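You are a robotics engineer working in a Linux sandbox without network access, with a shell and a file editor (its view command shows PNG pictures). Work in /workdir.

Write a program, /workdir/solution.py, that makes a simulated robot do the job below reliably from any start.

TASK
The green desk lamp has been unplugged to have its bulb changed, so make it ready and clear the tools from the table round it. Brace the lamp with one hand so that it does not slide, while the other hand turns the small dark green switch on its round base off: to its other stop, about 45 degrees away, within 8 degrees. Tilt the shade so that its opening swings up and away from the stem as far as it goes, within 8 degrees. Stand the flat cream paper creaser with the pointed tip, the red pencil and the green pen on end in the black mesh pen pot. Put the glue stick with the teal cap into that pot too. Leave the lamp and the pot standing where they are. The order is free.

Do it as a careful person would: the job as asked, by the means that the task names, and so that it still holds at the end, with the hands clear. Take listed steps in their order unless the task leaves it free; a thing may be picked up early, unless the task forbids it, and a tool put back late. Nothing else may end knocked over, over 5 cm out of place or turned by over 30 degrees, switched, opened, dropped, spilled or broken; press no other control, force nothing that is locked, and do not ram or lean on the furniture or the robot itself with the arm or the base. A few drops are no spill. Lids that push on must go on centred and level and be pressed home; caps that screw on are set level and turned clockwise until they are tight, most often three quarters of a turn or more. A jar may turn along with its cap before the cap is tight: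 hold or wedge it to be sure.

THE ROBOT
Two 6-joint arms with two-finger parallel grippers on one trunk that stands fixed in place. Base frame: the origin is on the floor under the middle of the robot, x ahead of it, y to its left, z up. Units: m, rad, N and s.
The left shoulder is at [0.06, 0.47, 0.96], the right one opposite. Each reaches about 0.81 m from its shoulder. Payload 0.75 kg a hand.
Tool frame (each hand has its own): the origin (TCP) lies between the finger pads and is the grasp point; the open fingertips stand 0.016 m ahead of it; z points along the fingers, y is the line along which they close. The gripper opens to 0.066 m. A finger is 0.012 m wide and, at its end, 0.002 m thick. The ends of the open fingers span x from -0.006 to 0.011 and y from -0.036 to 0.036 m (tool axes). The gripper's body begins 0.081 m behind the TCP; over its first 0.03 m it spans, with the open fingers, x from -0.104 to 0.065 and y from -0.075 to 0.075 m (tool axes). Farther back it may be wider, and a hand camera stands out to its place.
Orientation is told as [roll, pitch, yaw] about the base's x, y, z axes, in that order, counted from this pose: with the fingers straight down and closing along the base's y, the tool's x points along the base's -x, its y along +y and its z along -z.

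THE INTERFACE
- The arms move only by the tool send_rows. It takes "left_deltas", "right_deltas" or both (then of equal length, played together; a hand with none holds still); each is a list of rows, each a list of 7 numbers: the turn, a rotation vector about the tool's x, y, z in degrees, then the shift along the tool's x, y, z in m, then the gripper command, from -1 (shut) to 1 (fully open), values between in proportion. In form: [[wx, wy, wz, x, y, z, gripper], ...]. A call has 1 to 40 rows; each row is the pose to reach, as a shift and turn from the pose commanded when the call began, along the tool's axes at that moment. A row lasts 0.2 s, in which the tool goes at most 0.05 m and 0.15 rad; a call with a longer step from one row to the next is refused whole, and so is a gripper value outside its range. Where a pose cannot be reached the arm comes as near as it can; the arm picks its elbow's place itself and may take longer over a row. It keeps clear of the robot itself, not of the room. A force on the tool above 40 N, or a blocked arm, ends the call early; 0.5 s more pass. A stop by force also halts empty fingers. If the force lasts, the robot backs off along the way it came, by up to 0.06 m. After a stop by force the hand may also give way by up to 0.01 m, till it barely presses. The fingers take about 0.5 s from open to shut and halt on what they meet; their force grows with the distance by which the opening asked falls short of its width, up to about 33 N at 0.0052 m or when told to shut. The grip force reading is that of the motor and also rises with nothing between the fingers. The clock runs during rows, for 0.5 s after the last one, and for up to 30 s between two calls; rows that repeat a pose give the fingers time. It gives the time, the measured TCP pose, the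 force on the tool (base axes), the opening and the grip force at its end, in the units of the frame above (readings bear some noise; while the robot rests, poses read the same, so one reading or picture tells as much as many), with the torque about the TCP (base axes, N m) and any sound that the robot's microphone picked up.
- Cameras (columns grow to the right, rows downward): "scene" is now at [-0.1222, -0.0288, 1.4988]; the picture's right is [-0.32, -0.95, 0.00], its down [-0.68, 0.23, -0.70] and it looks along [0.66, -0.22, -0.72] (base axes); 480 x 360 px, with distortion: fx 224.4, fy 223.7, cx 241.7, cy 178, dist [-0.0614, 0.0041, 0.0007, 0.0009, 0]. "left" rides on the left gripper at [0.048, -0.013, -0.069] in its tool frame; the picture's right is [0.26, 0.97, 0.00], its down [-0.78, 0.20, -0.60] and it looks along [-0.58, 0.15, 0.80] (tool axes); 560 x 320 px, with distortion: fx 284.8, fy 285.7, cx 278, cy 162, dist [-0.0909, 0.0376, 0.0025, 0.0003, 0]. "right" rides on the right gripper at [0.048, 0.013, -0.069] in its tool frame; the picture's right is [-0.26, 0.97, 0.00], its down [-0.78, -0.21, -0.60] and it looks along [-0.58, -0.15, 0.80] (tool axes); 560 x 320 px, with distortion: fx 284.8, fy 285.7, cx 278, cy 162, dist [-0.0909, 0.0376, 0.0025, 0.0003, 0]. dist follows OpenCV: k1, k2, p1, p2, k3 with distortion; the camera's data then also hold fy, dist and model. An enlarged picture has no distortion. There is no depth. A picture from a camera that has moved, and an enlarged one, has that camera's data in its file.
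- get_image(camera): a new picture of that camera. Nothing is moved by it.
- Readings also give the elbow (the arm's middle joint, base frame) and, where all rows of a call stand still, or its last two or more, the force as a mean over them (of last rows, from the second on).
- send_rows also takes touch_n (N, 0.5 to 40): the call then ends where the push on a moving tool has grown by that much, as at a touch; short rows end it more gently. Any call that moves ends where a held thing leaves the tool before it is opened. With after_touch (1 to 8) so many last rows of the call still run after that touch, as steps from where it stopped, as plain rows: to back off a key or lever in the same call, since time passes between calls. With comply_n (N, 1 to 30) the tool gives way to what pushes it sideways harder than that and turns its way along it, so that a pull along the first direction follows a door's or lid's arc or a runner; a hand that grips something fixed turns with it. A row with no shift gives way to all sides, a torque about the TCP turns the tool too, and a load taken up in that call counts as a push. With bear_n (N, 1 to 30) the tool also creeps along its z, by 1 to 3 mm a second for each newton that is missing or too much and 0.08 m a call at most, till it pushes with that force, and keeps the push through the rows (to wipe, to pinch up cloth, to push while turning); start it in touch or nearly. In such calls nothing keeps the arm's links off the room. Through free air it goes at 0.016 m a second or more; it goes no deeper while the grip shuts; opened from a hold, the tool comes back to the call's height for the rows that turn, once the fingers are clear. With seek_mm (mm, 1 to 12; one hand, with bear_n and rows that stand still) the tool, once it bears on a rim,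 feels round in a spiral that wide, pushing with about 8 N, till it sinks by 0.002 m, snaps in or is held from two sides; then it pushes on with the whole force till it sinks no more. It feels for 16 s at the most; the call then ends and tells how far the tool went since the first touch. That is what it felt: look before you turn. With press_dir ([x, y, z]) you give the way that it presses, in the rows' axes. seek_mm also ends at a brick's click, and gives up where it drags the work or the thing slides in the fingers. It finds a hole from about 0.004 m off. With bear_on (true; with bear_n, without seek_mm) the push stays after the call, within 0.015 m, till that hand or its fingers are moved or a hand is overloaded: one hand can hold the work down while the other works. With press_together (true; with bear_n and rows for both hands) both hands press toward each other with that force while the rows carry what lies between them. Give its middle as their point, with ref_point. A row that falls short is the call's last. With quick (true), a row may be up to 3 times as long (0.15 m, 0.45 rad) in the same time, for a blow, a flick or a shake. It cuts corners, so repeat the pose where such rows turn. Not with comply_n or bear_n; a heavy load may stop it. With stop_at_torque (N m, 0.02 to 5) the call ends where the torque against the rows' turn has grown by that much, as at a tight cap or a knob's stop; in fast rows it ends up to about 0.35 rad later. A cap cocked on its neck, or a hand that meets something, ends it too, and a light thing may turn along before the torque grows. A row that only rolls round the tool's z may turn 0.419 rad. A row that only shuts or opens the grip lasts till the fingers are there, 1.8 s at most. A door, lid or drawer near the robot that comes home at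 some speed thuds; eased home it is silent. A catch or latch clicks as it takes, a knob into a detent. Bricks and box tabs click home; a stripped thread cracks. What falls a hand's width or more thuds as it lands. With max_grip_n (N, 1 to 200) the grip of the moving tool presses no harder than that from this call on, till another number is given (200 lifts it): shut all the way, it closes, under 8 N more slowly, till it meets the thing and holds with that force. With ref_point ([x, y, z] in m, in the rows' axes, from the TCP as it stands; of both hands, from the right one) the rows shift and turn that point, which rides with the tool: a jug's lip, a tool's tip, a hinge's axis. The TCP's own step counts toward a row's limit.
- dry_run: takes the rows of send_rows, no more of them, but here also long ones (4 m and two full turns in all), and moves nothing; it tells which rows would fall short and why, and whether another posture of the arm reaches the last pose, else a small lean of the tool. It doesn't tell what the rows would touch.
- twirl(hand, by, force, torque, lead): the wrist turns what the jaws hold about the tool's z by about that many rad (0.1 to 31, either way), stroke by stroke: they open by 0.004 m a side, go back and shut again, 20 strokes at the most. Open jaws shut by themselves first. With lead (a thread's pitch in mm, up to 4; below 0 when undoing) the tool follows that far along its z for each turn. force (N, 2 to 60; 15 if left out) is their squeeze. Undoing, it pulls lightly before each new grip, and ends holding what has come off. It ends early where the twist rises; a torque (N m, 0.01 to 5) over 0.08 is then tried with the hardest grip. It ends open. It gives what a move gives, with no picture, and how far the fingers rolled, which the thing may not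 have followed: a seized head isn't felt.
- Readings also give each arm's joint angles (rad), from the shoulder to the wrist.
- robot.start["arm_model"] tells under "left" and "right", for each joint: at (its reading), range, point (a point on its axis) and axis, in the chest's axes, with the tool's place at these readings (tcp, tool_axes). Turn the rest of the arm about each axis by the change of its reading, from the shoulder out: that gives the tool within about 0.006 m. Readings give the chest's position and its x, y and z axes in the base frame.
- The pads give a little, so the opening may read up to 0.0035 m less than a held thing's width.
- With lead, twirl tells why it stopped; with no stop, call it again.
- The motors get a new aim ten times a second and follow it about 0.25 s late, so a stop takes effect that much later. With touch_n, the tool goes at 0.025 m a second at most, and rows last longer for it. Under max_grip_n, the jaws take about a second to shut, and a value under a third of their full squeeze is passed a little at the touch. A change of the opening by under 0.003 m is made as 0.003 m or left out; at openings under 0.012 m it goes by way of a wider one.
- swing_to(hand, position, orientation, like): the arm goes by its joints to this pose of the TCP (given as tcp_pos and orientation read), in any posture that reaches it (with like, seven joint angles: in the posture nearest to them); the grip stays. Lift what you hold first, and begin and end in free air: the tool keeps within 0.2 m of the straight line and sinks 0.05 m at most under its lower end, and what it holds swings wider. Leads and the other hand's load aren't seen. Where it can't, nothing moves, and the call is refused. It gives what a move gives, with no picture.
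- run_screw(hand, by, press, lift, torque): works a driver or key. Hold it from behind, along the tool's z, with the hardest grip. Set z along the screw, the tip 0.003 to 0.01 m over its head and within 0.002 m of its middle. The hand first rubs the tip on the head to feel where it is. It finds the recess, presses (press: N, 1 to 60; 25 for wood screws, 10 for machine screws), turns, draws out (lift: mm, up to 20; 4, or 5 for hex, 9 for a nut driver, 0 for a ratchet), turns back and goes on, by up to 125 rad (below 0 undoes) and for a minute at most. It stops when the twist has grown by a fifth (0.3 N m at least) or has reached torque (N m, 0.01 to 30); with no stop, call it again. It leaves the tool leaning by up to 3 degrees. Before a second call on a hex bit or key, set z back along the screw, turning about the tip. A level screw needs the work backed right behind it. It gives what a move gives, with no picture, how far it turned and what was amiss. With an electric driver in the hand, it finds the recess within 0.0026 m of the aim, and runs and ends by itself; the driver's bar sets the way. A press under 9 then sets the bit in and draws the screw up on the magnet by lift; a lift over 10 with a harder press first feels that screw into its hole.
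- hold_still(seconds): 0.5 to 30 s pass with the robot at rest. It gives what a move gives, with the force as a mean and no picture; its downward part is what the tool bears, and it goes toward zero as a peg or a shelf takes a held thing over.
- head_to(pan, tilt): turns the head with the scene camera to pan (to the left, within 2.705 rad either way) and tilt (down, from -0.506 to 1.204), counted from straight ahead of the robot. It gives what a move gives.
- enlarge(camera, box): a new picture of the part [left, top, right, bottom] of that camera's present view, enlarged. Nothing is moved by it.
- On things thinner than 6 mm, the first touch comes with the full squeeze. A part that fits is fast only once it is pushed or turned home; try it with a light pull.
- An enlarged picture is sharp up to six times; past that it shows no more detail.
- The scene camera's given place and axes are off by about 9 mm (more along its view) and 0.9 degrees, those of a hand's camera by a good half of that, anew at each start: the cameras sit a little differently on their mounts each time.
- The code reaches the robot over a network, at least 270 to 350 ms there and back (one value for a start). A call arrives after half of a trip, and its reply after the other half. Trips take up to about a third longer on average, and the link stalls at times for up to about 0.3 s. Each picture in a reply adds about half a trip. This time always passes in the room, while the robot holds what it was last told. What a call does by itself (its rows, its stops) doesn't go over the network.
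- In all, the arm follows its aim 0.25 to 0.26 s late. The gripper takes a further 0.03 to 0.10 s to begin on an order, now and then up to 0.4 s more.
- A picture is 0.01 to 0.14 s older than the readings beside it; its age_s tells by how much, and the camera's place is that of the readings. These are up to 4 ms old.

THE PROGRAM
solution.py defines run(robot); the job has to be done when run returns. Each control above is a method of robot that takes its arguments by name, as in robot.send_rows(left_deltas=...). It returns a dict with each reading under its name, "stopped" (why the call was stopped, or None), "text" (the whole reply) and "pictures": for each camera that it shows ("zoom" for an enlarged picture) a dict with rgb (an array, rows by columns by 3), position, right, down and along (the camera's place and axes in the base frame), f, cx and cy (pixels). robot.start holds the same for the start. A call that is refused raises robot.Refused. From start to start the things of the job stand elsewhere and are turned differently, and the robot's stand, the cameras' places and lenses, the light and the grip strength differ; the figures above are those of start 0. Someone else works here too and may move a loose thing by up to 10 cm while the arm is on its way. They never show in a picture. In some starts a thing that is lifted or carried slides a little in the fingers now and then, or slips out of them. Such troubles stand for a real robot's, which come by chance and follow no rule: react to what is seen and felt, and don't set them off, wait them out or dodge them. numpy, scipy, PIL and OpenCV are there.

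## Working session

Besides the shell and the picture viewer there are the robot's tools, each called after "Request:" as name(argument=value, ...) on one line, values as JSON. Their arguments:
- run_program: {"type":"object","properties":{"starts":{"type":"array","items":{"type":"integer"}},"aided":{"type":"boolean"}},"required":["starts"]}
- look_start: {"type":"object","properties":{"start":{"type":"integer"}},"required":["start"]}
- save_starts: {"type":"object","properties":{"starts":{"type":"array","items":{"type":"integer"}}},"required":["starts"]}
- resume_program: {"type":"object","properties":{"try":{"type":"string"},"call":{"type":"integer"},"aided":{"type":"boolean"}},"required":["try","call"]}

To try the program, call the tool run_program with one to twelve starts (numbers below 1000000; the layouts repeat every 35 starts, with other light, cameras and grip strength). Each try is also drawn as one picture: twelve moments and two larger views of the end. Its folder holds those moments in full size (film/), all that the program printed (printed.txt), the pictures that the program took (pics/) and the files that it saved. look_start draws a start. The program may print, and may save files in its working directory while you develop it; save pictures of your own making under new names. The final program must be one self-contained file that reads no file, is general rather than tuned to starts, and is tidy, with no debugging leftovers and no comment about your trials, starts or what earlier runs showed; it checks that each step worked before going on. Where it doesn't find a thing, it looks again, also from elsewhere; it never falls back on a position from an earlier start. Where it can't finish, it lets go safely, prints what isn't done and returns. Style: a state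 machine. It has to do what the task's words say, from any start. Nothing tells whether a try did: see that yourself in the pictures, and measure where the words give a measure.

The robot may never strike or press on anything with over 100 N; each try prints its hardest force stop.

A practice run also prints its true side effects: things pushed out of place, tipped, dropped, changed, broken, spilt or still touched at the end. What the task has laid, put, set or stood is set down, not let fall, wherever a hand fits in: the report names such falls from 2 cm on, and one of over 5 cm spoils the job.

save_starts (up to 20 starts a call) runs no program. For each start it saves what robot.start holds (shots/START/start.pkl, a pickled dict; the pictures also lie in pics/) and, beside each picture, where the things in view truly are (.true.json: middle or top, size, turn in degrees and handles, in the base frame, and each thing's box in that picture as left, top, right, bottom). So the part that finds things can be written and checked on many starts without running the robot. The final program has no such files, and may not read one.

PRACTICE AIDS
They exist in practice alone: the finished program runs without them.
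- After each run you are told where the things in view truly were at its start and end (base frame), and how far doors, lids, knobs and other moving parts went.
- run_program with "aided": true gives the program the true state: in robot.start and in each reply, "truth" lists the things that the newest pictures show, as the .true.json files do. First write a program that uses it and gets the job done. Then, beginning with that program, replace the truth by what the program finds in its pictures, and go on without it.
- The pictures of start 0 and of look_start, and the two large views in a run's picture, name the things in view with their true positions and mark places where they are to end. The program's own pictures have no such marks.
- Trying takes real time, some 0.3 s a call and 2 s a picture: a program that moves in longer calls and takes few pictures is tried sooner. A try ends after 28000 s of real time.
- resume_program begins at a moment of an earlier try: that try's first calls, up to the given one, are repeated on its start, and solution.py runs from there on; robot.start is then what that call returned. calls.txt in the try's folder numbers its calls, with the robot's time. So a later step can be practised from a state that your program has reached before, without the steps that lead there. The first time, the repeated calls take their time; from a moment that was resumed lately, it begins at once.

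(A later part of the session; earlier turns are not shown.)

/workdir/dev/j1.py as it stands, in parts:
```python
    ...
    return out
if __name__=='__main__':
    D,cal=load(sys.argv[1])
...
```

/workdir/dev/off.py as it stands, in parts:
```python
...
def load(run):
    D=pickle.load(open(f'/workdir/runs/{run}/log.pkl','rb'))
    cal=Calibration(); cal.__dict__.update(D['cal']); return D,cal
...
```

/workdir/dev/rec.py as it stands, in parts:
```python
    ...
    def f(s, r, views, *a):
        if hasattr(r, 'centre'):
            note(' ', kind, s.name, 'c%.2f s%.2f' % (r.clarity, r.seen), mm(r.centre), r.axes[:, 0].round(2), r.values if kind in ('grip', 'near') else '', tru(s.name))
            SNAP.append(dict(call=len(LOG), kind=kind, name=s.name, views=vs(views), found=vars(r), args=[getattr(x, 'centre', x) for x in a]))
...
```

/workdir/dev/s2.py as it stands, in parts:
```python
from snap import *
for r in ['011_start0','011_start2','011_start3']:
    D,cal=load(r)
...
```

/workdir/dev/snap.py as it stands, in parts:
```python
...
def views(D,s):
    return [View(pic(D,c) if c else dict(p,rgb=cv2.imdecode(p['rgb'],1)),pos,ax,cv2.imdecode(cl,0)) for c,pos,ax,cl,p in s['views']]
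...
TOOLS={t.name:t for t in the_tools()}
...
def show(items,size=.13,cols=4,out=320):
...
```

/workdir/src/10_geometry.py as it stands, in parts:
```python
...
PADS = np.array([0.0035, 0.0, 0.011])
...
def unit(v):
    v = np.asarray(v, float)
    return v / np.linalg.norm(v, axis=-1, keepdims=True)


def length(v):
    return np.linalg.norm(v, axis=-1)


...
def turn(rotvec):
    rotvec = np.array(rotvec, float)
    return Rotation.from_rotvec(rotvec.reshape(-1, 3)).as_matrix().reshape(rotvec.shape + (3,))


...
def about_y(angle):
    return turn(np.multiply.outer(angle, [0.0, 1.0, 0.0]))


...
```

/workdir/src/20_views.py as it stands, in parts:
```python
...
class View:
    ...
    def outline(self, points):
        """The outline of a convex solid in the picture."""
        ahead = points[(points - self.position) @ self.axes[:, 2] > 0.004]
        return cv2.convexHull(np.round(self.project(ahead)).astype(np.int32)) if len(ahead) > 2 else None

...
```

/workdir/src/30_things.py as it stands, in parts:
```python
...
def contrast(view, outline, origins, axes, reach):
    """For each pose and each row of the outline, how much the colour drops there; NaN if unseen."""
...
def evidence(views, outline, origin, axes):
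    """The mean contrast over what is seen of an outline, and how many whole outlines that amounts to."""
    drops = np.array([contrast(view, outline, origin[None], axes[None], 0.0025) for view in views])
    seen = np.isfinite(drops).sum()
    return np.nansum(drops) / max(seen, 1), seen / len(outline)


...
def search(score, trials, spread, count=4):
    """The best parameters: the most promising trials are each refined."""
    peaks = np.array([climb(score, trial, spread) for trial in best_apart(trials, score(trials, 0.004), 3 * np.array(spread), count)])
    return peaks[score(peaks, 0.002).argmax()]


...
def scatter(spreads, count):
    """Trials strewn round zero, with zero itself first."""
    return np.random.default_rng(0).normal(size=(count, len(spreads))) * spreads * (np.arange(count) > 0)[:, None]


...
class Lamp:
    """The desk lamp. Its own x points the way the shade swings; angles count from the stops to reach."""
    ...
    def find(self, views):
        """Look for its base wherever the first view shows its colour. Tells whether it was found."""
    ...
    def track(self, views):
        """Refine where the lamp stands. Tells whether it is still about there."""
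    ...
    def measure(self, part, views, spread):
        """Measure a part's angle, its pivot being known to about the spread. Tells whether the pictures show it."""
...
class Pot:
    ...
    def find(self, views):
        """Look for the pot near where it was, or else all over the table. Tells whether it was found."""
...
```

```bash
cd /workdir/dev && cat > g1.py <<'E'
from snap import *
def grip_fit(self, views, tcp, axes, grip, BIAS=0.15, K=0.03, HW=0.07):
    spreads = np.array([0.01, 0.002, 0.004, 0.2, 0.02, 0.003, 0.003, 0.003])
    along = grip[1][:, 0]
    frame = np.array([along, [0, 1, 0], np.cross(along, [0, 1, 0])])
    flank = np.abs(self.outline[:, 6]) < 0.5
    def poses(steps):
        swivel = turn(steps[:, 3:5] @ frame[1:])
        return tcp + (PADS + (swivel @ (grip[0] - PADS + steps[:, :3] @ frame)[..., None])[..., 0]) @ axes.T, axes @ swivel @ grip[1]
    def score(steps, reach):
        centres, tool_axes = poses(steps)
        total = -K * np.log1p((steps[:, :4] / spreads[:4] * [3,1,1,3]) ** 2).sum(1) - 0.5*K * ((steps[:, 4:] / spreads[4:]) ** 2).sum(1)
        for view, shift, near in zip(views, (steps[:, 5:], 0), (length(tcp - views[0].position), HW)):
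            rays = (centres + shift)[:, None] + self.outline[:, :3] @ np.swapaxes(tool_axes, 1, 2) - view.position
            slant = np.where(flank, length(np.cross(unit(rays), tool_axes[:, None, :, 0])), 1)
            weight = slant * near / np.maximum(length(rays), 0.05)
            total = total + np.nansum((contrast(view, self.outline, centres + shift, tool_axes, reach*(1 if near>.2 else .6)) - BIAS) * weight, 1) / len(self.outline)
        return total
    trials = np.r_[scatter(spreads / 3, 1000), scatter(spreads*[1.5,.5,1,1.5,.5,.5,.5,.5], 5000)]
    v = search(score, trials, [0.002, 0.001, 0.0015, 0.03, 0.01, .002,.002,.002], 4)
    c, a = (p[0] for p in poses(v[None]))
    return SimpleNamespace(values=v, centre=c, axes=a, shift=v[5:], score=score(v[None], .002)[0])
def cases():
    for r in ['011_start0','011_start2','011_start3']:
        D,cal=load(r); states=[l.split() for l in open(f'/workdir/runs/{r}/notes.txt') if '== take' in l]
        takes=[int(s[0][1:]) for s in states]; last=None
        for s in D['snap']:
            if s['kind']!='grip': continue
            tk=max(t for t in takes if t<s['call'])
            if tk!=last: planned=s['args'][2]; last=tk
            V=views(D,s); V[1].clear[:]=1
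            yield r,D,s,V,planned
if __name__=='__main__':
    rng=np.random.default_rng(1); out=[]
    for r,D,s,V,planned in cases():
        tcp,axes,_=s['args']; T=TOOLS[s['name']]
        t0=time.time(); f=grip_fit(T,V,tcp,axes,planned); t0=time.time()-t0
        ends=lambda f: f.centre+np.outer([-.5,.5],T.length*f.axes[:,0])
        errs=[]
        for k in range(3):
            R=about_y(rng.uniform(-.4,.4)); g=(PADS+R@(planned[0]-PADS+rng.uniform(-.018,.018)*planned[1][:,0]),R@planned[1])
            errs.append(length(ends(grip_fit(T,V,tcp,axes,g))-ends(f)).max()*1000)
        print(r[4:],s['call'],s['name'][:6],np.round(f.values*[1e3,1e3,1e3,57,57,1e3,1e3,1e3]).astype(int),'%.2f'%f.score,[np.round(evidence([v],T.outline,f.centre+(v is V[0])*f.shift,f.axes),2).tolist() for v in V],np.round(errs).astype(int),'%.1fs'%t0)
        out.append((r,s['call'],f))
    pickle.dump(out,open('g1.pkl','wb'))
E
python3 g1.py
```

```text
start0 51 glue s [ 1  0 -1  1  0 -1  0 -1] 0.27 [[0.79, 0.47], [0.61, 1.0]] [1 4 7] 1.0s
start0 55 glue s [ 2  0  0  0  0 -1  1 -1] 0.26 [[0.69, 0.5], [0.46, 1.0]] [ 1 19  1] 0.9s
start0 58 glue s [ 1  0  0  1  0 -1  0 -1] 0.30 [[0.74, 0.53], [0.48, 1.0]] [5 3 1] 0.8s
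start0 210 pen [ 1 -1  2  0  0  1  0  0] 0.72 [[0.9, 0.72], [0.82, 0.53]] [24  8  1] 0.7s
start0 214 pen [ 1  0  1 -1  0 -1 -2 -2] 0.28 [[0.53, 0.19], [0.97, 0.5]] [ 4  9 29] 0.8s
start0 219 pen [ 1  0  2 13  0  0  0  0] 0.26 [[0.5, 0.53], [0.59, 0.53]] [25 11 14] 0.7s
start0 252 pen [-1 -1  0  0  0  0  0 -1] 0.30 [[0.62, 0.25], [0.67, 1.0]] [0 1 3] 0.7s
start0 256 pen [ 0 -2 -2  1  1  1  0  1] 0.62 [[0.89, 0.62], [0.63, 1.0]] [2 1 1] 0.7s
start0 259 pen [ 0 -2  0  0  0  1  0  1] 0.49 [[0.78, 0.47], [0.6, 1.0]] [4 4 4] 0.7s
start0 262 pen [-1 -2  1 -2  1  1 -1  0] 0.56 [[0.73, 0.66], [0.57, 1.0]] [3 0 1] 0.7s
start0 288 paper  [ 1  0  0 -1  0 -1  0 -1] 0.59 [[0.97, 0.63], [0.76, 0.92]] [1 0 0] 0.8s
start0 292 paper  [ 1 -1 -1  0  0 -1 -1  0] 0.24 [[0.5, 0.45], [0.46, 0.92]] [4 5 1] 0.8s
start0 318 pencil [ 0  0 -1 -1  0  0 -1  0] 0.77 [[0.97, 0.62], [0.92, 1.0]] [2 1 1] 0.9s
start0 322 pencil [-1  0  1  0  0 -2  2 -1] 0.57 [[0.86, 0.85], [0.81, 1.0]] [0 8 9] 0.8s
start0 383 pen [-2  0 -2  0  0  0  0  0] 0.15 [[0.0, 0.0], [0.72, 0.41]] [34 32 12] 0.8s
start0 387 pen [-2  0 -2 -1  0 -1  0  0] 0.63 [[0.82, 0.84], [0.65, 0.41]] [0 1 1] 1.4s
start0 390 pen [-2  0 -1 -1  0 -1  0 -1] 0.67 [[0.86, 0.84], [0.69, 0.41]] [1 1 0] 0.7s
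start0 393 pen [-2  0  0 -1  0 -1  0  0] 0.64 [[0.8, 0.88], [0.64, 0.41]] [0 1 1] 1.7s
start0 441 pen [ 0  0 -1 -2  0  0  1 -1] 0.65 [[0.88, 0.78], [0.66, 1.0]] [2 2 4] 0.8s
start0 444 pen [ 0  0 -1 -2  0  1  0  1] 0.07 [[0.49, 0.03], [0.22, 1.0]] [14  6  9] 0.7s
start0 453 pen [-2  0 -1 -1  0  0  0  0] 0.12 [[0.0, 0.0], [0.72, 1.0]] [17 13  4] 0.7s
start0 473 pen [ 2 -1  1  0  0  0  0  0] 0.66 [[0.93, 0.75], [0.56, 1.0]] [8 5 8] 0.7s
start0 477 pen [ 3 -1  0 -1  0 -2  0 -2] 0.32 [[0.47, 0.72], [0.35, 1.0]] [ 8  8 12] 0.7s
start0 480 pen [ 3 -1  0 -1  1 -3  0 -3] 0.32 [[0.59, 0.78], [0.38, 1.0]] [1 2 2] 0.7s
start2 54 glue s [ 0  0  0  0  0 -1  1 -1] 0.12 [[0.93, 0.13], [0.5, 1.0]] [ 6 15 13] 0.8s
start2 58 glue s [ 1  0  0  1  0 -1  1  0] 0.22 [[0.73, 0.61], [0.47, 1.0]] [4 6 6] 0.9s
start2 196 pen [-2  1  0  0  0 -1 -1 -1] 0.49 [[0.78, 0.62], [0.68, 1.0]] [3 2 2] 0.8s
start2 200 pen [ 0  1 -1  0  0  0 -2 -1] 0.37 [[0.67, 0.84], [0.54, 1.0]] [3 5 4] 0.7s
start2 234 paper  [ 2  1  0  0  0 -1  0  0] 0.62 [[0.8, 0.61], [0.72, 0.97]] [1 0 0] 0.9s
start2 237 paper  [ 2  1 -1  0  0 -1  0  1] 0.79 [[0.97, 0.66], [0.84, 0.97]] [0 0 0] 0.8s
start2 278 pencil [ 0  1  2  0  0  0 -1 -1] 0.68 [[0.92, 0.85], [0.22, 1.0]] [2 5 2] 0.7s
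start2 282 pencil [ 0  1  2  0 -1  0 -1  0] 0.42 [[0.8, 0.88], [0.21, 1.0]] [8 2 3] 0.8s
start3 49 glue s [ 1  0  1  2  1 -2 -1 -1] 0.37 [[0.87, 0.37], [0.84, 1.0]] [1 1 0] 1.1s
start3 52 glue s [ 2  0  2  1  0  0 -1  0] 0.39 [[0.64, 0.47], [0.75, 1.0]] [1 1 2] 0.9s
start3 55 glue s [ 2  0  1  0  0 -1 -1 -1] 0.45 [[0.69, 0.5], [0.71, 1.0]] [1 0 0] 0.9s
start3 59 glue s [ 2  0  1  0  0 -2  0 -1] 0.33 [[0.5, 0.53], [0.68, 1.0]] [1 1 2] 0.9s
start3 80 glue s [ 0  1 -1  1  0  2  1  1] 0.37 [[0.88, 0.08], [0.84, 0.71]] [34  6  0] 0.8s
start3 83 glue s [-1  0  1  1  0 -1 -1 -1] 0.44 [[0.7, 0.42], [0.81, 0.71]] [13 13 14] 0.9s
start3 203 pen [-2  0 -2  0 -1  1 -1  0] 0.74 [[0.92, 0.88], [0.76, 0.38]] [3 1 0] 0.7s
start3 206 pen [-3  0  0  0  0 -2 -1  0] 0.54 [[0.75, 0.88], [0.66, 0.38]] [1 1 1] 0.7s
start3 232 paper  [ 1  0  0  0  0 -1  1  1] 1.00 [[0.99, 0.84], [0.84, 1.0]] [0 0 0] 0.9s
start3 236 paper  [ 1  0  1  0  0 -2  2  0] 0.73 [[1.0, 0.58], [0.81, 1.0]] [1 0 1] 0.8s
start3 256 paper  [ 2  0 -1  0  0 -1 -1  0] 0.76 [[0.98, 0.66], [0.67, 0.95]] [2 0 0] 0.8s
start3 260 paper  [ 3  0  0  0  0  0 -2 -1] 0.28 [[0.37, 0.87], [0.5, 0.95]] [0 1 0] 0.9s
start3 285 pencil [ 0  0 -1  1  0  0  1  1] 0.45 [[0.87, 0.44], [0.71, 0.38]] [ 9 16  9] 0.8s
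start3 288 pencil [ 3  0  1  0  0 -2  0 -2] 0.58 [[0.96, 0.82], [0.59, 0.38]] [5 5 5] 0.7s
start3 291 pencil [ 0  0  0  0  0 -2 -1 -3] 0.63 [[0.93, 0.85], [0.68, 0.38]] [5 3 3] 0.8s
```

```bash
cd /workdir/dev && cat > g2.py <<'E'
from g1 import *
import sys
C=list(cases())
def test(**kw):
    rng=np.random.default_rng(1); A=[];B=[];S=[]
    for r,D,s,V,planned in C:
        if s['call']==219 and r=='011_start0': continue
        tcp,axes,_=s['args']; T=TOOLS[s['name']]
        way=np.sign((planned[0]-PADS)@planned[1][:,0])
        foot=lambda c,a: c+way*.5*T.length*a[:,0]
        ref=foot(tcp+axes@planned[0],axes@planned[1])
        f=grip_fit(T,V,tcp,axes,planned,**kw); A.append(length(foot(f.centre,f.axes)-ref)*1000)
        R=about_y(rng.choice([-1,1])*rng.uniform(.1,.4)); g=(PADS+R@(planned[0]-PADS+rng.uniform(-.018,.018)*planned[1][:,0]),R@planned[1])
        f2=grip_fit(T,V,tcp,axes,g,**kw); B.append(length(foot(f2.centre,f2.axes)-ref)*1000); S.append(evidence(V[:1],T.outline,f.centre,f.axes)[1])
    A,B,S=map(np.array,(A,B,S))
    print(kw,'still',np.percentile(A,[50,90,100]).round(),'slid seen',np.percentile(B[S>.4],[50,90,100]).round(),'slid unseen',np.sort(B[S<=.4]).round(),flush=True)
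for kw in eval(sys.argv[1]): test(**kw)
E
(python3 g2.py "[dict(K=.015),dict(K=.007),dict(K=.015,HW=.12)]" & python3 g2.py "[dict(K=.015,BIAS=.3),dict(K=.007,HW=.12,BIAS=.3),dict(K=.015,BIAS=0)]"; wait)
```

```text
{'K': 0.015, 'BIAS': 0.3} still [3. 5. 6.] slid seen [ 3.  6. 14.] slid unseen [ 1.  1.  3.  5.  5. 17. 30. 32. 33.]
{'K': 0.015} still [3. 5. 7.] slid seen [ 4.  7. 25.] slid unseen [ 1.  2.  5.  6.  6. 14. 30. 32. 33.]
{'K': 0.007} still [ 4.  6. 33.] slid seen [4. 7. 9.] slid unseen [ 2.  2.  4.  6.  7. 13. 29. 36. 50.]
{'K': 0.007, 'HW': 0.12, 'BIAS': 0.3} still [ 4.  6. 37.] slid seen [4. 6. 8.] slid unseen [ 1.  2.  4.  6.  7.  9. 12. 31. 34.]
{'K': 0.015, 'BIAS': 0} still [ 3.  6. 35.] slid seen [ 4.  7. 30.] slid unseen [ 1.  2.  4.  6.  6. 14. 23. 32. 34.]
{'K': 0.015, 'HW': 0.12} still [ 3.  6. 36.] slid seen [ 4.  7. 10.] slid unseen [ 1.  2.  4.  6.  6. 13. 31. 32. 36.]
```

```bash
cd /workdir && grep -n -B12 -A3 STOPPED runs/011_start0/notes.txt | cut -c1-170; grep -h -e ' table ' -e ' inpot ' runs/011_start*/notes.txt | python3 -c "
import sys,re,collections
import numpy as np
R=collections.defaultdict(list)
for l in sys.stdin:
    m=re.search(r'(table|inpot) (.*?) c([\d.-]+) s([\d.]+) \[(.*?)\] .*T\[(.*?)\]',l)
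    if not m: continue
    k,n,c,s,p,t=m.groups(); p=np.array(eval(p)); t=np.array(eval(t))
    state='floor' if t[2]<700 else 'pot' if t[2]>799 else 'table'
    ok=np.linalg.norm(p-t)<30
    R[k,n,state,bool(ok)].append(float(c))
for k in sorted(R): print(k,len(R[k]),np.percentile(R[k],[0,10,50,90,100]).round(2))
"
```

```text
615-#440   look 1 True [0,0,0]
616-#441   grip pen c0.89 s0.75 [375,130,820] [-0.49  0.87 -0.06] [ 0.002 -0.002 -0.001 -0.052 -0.01 ] T[382,131,818] y119 t144
617-#441 == aim pen t1257 cpu176
618-#441   insert l az-17 t72 1.88 [-16,9,9] [0.138 0.08  0.987]
619-#442     l [436,165,989] miss [-1,-2,-1] F2 n4
620-#443   look 1 False [0,0,0]
621-#444   grip pen c0.17 s1.19 [475,147,962] [-0.42  0.22  0.88] [ 0.013  0.006  0.007  0.601 -0.004] T[449,160,946] y39 t98
622-#444   pot True [431,138,750] [0.377 0.96 ] T[440,140,799] y108 t0
623-#444 == insert pen t1269 cpu178
624-#445     l [435,167,983] miss [1,0,1] F2 n9
625-#446     l [435,168,980] miss [0,1,-1] F3 n2
626-#447     l [434,167,980] miss [0,1,-1] F5 n2
627:#448 STOPPED stopped in row 25 (left hand): the force on the tool passed its limit at 40 N (the readings are from after the stop); the commanded pose is now the measu
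628-#448 !! the left arm was stopped: stopped in row 25 (left hand): the force on the tool passed its limit at 40 N (the readings are from after the stop); the commanded 
629-#448 == recover pen t1283 cpu179
630-#450     l [446,169,1039] miss [1,1,9] F4 n9
('inpot', 'glue stick', 'floor', False) 33 [0.   0.   0.06 0.07 0.16]
('inpot', 'glue stick', 'pot', True) 29 [0.46 0.47 0.6  0.63 0.64]
('inpot', 'glue stick', 'table', False) 3 [0.05 0.05 0.06 0.08 0.08]
('inpot', 'paper creaser', 'floor', False) 13 [0.06 0.09 0.1  0.1  0.11]
('inpot', 'paper creaser', 'pot', True) 10 [0.27 0.34 0.41 0.42 0.43]
('inpot', 'paper creaser', 'table', False) 3 [0.09 0.09 0.1  0.12 0.12]
('inpot', 'pen', 'pot', False) 1 [0.64 0.64 0.64 0.64 0.64]
('inpot', 'pen', 'pot', True) 18 [0.41 0.41 0.47 0.55 0.62]
('inpot', 'pen', 'table', False) 5 [0.11 0.12 0.15 0.19 0.21]
('inpot', 'pencil', 'pot', True) 21 [0.47 0.54 0.76 0.81 0.9 ]
('inpot', 'pencil', 'table', False) 3 [0.02 0.02 0.04 0.07 0.08]
('table', 'glue stick', 'floor', False) 24 [0.11 0.11 0.12 0.18 0.21]
('table', 'glue stick', 'pot', False) 15 [0.47 0.53 0.61 0.64 0.64]
('table', 'glue stick', 'pot', True) 14 [0.57 0.58 0.59 0.68 0.68]
('table', 'glue stick', 'table', True) 7 [0.85 0.88 0.9  0.94 0.94]
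('table', 'paper creaser', 'floor', False) 13 [0.45 0.45 0.45 0.47 0.47]
('table', 'paper creaser', 'pot', False) 15 [0.27 0.29 0.42 0.71 0.71]
('table', 'paper creaser', 'table', True) 29 [0.9  0.9  0.95 0.98 1.  ]
('table', 'pen', 'pot', False) 26 [0.35 0.4  0.58 0.69 0.71]
('table', 'pen', 'table', True) 31 [0.74 0.79 0.84 0.88 0.94]
('table', 'pencil', 'pot', False) 23 [0.22 0.39 0.65 0.7  0.7 ]
('table', 'pencil', 'table', True) 34 [0.93 0.95 0.96 0.97 0.97]
```

```bash
cd /workdir/dev && sed -n 625,632p ../runs/011_start0/notes.txt | cut -c150-420; python3 -c "
from snap import *
D,cal=load('011_start0'); print(D['log'][447]['reply']['text'][:900])
show([('011_start0',98,'part'),('011_start0',128,'part'),('011_start0',160,'part'),('011_start0',361,'part')],size=.07,cols=2,out=480)
"
```

```text
 is now the measured one
); the commanded pose is now the measured one




clock: 1282.9
left_tcp_pos: [0.4192, 0.1465, 0.9068]
left_orientation: [0.405, 1.297, -3.079]
left_ft_force: [-0.6, 1.4, 3.3]
left_torque: [0.25, 0.69, -0.04]
left_opening: 0.0081
left_grasp_force: 32.8
left_joint angles: [0.963, 0.372, 0.0, 2.255, -2.37, 0.92, -0.251]
left_elbow: [0.1539, 0.3349, 1.218]
right_tcp_pos: [0.3041, -0.4661, 1.1641]
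right_orientation: [0.038, -0.035, 0.002]
right_ft_force: [0.2, -0.8, 0.1]
right_torque: [0.01, 0.03, 0.01]
right_opening: 0.0
right_grasp_force: 25.8
right_joint angles: [-0.016, -0.346, 0.0, 1.571, 0.042, 1.88, -0.007]
right_elbow: [0.0151, -0.4689, 1.2621]
left joints allow a turn about the tool's z of: [2.793, -3.316]
chest position: [0.0, -0.0, 0.9601]
chest axes: [[1.0, 0.0, 0.0001], [0.0, 1.0, 0.0], [-0.0001, 0.0, 1.0]]
head pan, tilt: [0.0, 0.852]
stops so far: 1, the hardest at 40 N
stopped in row 25 (left hand): the force on the tool pas
```

View /workdir/v/a.png

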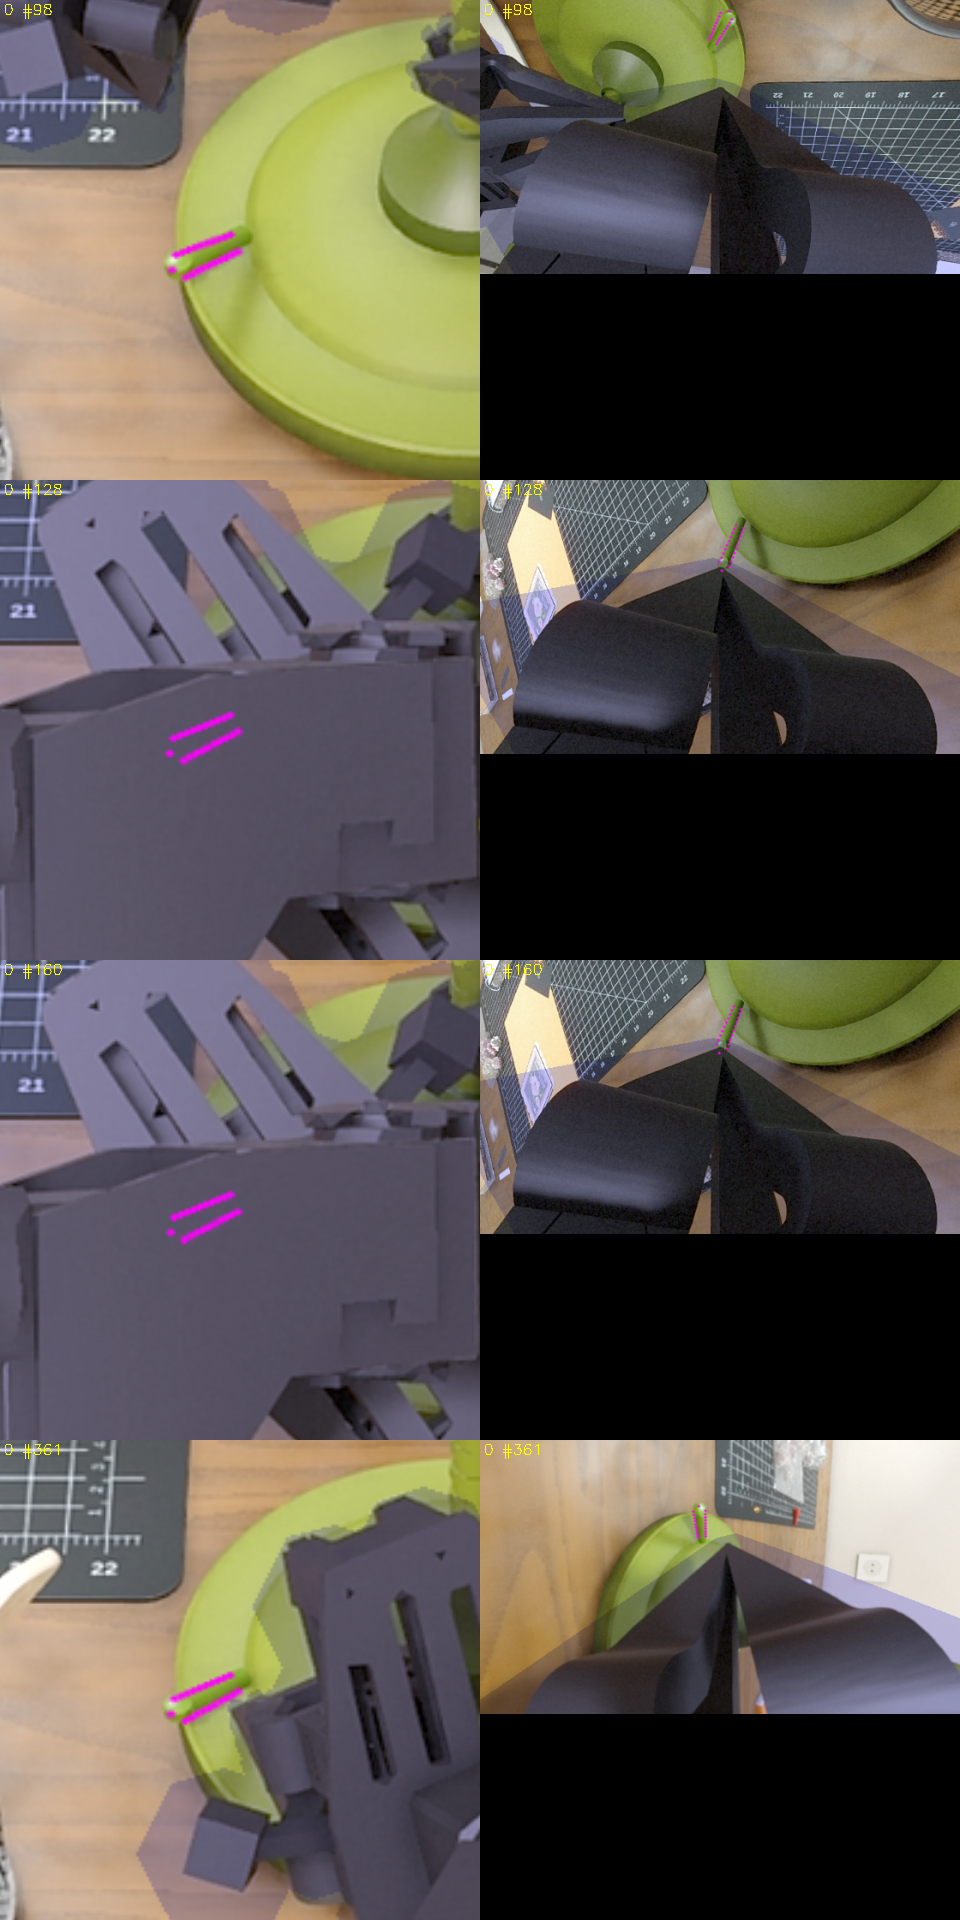

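```bash
cd /workdir/dev && grep -h 'measure switch' ../runs/011*/notes.txt; cat > s3.py <<'E'
from snap import *
for r in ['011_start0','011_start2','011_start3']:
    D,cal=load(r)
    for s in D['snap']:
        if s['kind']=='part' and s['name']=='switch':
            V=views(D,s); out=[]
            for VV in (V,V[:1],V[1:]):
              for sp in (.002,.004):
                L=Lamp(); L.place=s['place']; ok=L.measure('switch',VV,sp); out.append(round(np.degrees(L.angles['switch']),1) if ok else None)
            print(r,s['call'],*out)
E
python3 s3.py
```

```text
#98   measure switch True 6.61 -0.00
#128   measure switch True 4.54 -0.00
#160   measure switch True 5.36 -0.00
#361   measure switch True 4.46 -0.00
#114   measure switch True 6.85 -0.00
#145   measure switch True 4.38 -0.00
#120   measure switch True 4.97 -0.00
#150   measure switch True 3.81 -0.00
011_start0 98 6.6 6.4 6.7 7.1 11.6 12.5
011_start0 128 4.5 4.4 None None 4.5 4.4
011_start0 160 5.4 5.2 None None 5.4 5.2
011_start0 361 4.5 4.8 6.2 6.9 4.5 5.1
011_start2 114 6.9 6.5 6.2 6.5 5.6 6.3
011_start2 145 4.4 4.2 5.5 5.8 8.0 7.6
011_start3 120 5.0 5.8 3.7 3.9 4.8 5.1
011_start3 150 3.8 3.9 3.1 3.1 9.1 8.1
```

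```bash
cd /workdir/dev && cat > s3.py <<'E'
from snap import *
for r in ['011_start0','011_start2','011_start3']:
    D,cal=load(r)
    s=[s for s in D['snap'] if s['kind']=='pot' and len(s['views'])>5][0]
    V=views(D,s); L=Lamp(); L.find(V); L.track(V); out=[]
    for VV in [V]+[[v] for v in V]:
        ok=L.measure('switch',VV,.002); out.append(round(np.degrees(L.angles['switch']),1) if ok else None)
    print(r,L.place,*out)
print(Lamp.HINGES['switch'][2][:,2], (turn(np.radians(45)*Lamp.HINGES['switch'][1])@Lamp.HINGES['switch'][2])[:,2],Lamp.HINGES['switch'][1])
E
python3 s3.py; grep -n 'switch' /workdir/shots/0/pics/*scene*.true.json | head -3
```

```text
011_start0 [ 0.523 -0.033 -3.151] 46.7 47.0 None 47.2 48.6 None None 44.7
011_start2 [ 0.578 -0.03  -3.159] 46.3 46.3 None 45.6 None None None None
011_start3 [ 0.506 -0.044 -1.61 ] 48.5 48.3 None 68.2 46.2 None 50.0 None
[ 0.745 -0.522  0.415] [ 0.287 -0.201  0.937] [-0.574 -0.819  0.   ]
1:{"time_s": 0.0, "things": [{"name": "green desk lamp", "centre": [0.53, -0.03, 0.939], "size": [0.171, 0.171, 0.379], "yaw": -90.0, "tilt": 0, "foot_top_z": [0.75, 1.129], "box": [172, 121, 214, 217]}, {"name": "lamp switch", "centre": [0.512, 0.039, 0.79], "moves": "turns", "axis": [0.57, 0.82, -0.01], "pivot": [0.516, 0.036, 0.774], "now": 45.0, "shut_open": [0.0, 45.0]}, {"name": "lamp shade", "centre": [0.492, -0.05, 1.063], "moves": "turns", "axis": [0.0, -1.0, 0.02], "pivot": [0.53, -0.03, 1.125], "now": 0.1, "shut_open": [-35.0, 20.0], "box": [169, 121, 208, 165]}, {"name": "bone folder", "centre": [0.522, -0.172, 0.752], "size": [0.17, 0.022, 0.005], "yaw": 163.0, "tilt": 0, "foot_top_z": [0.75, 0.755], "box": [223, 179, 229, 210]}, {"name": "pen pot", "centre": [0.44, 0.14, 0.799], "size": [0.08, 0.08, 0.098], "yaw":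 108.0, "tilt": 0, "foot_top_z": [0.75, 0.848], "box": [134, 205, 165, 238]}, {"name": "pencil", "centre": [0.321, 0.111, 0.754], "size": [0.172, 0.008, 0.008], "yaw": 112.0, "tilt": 0, "foot_top_z": [0.75, 0.758], "box": [139, 239, 185, 271]}, {"name": "pen", "centre": [0.353, -0.069, 0.755], "size": [0.142, 0.012, 0.01], "yaw": 175.0, "tilt": 0, "foot_top_z": [0.75, 0.76], "box": [208, 216, 216, 250]}, {"name": "glue stick", "centre": [0.411, -0.014, 0.798], "size": [0.025, 0.024, 0.097], "yaw": 170.0, "tilt": 0, "foot_top_z": [0.75, 0.847], "box": [188, 207, 198, 227]}]}
```

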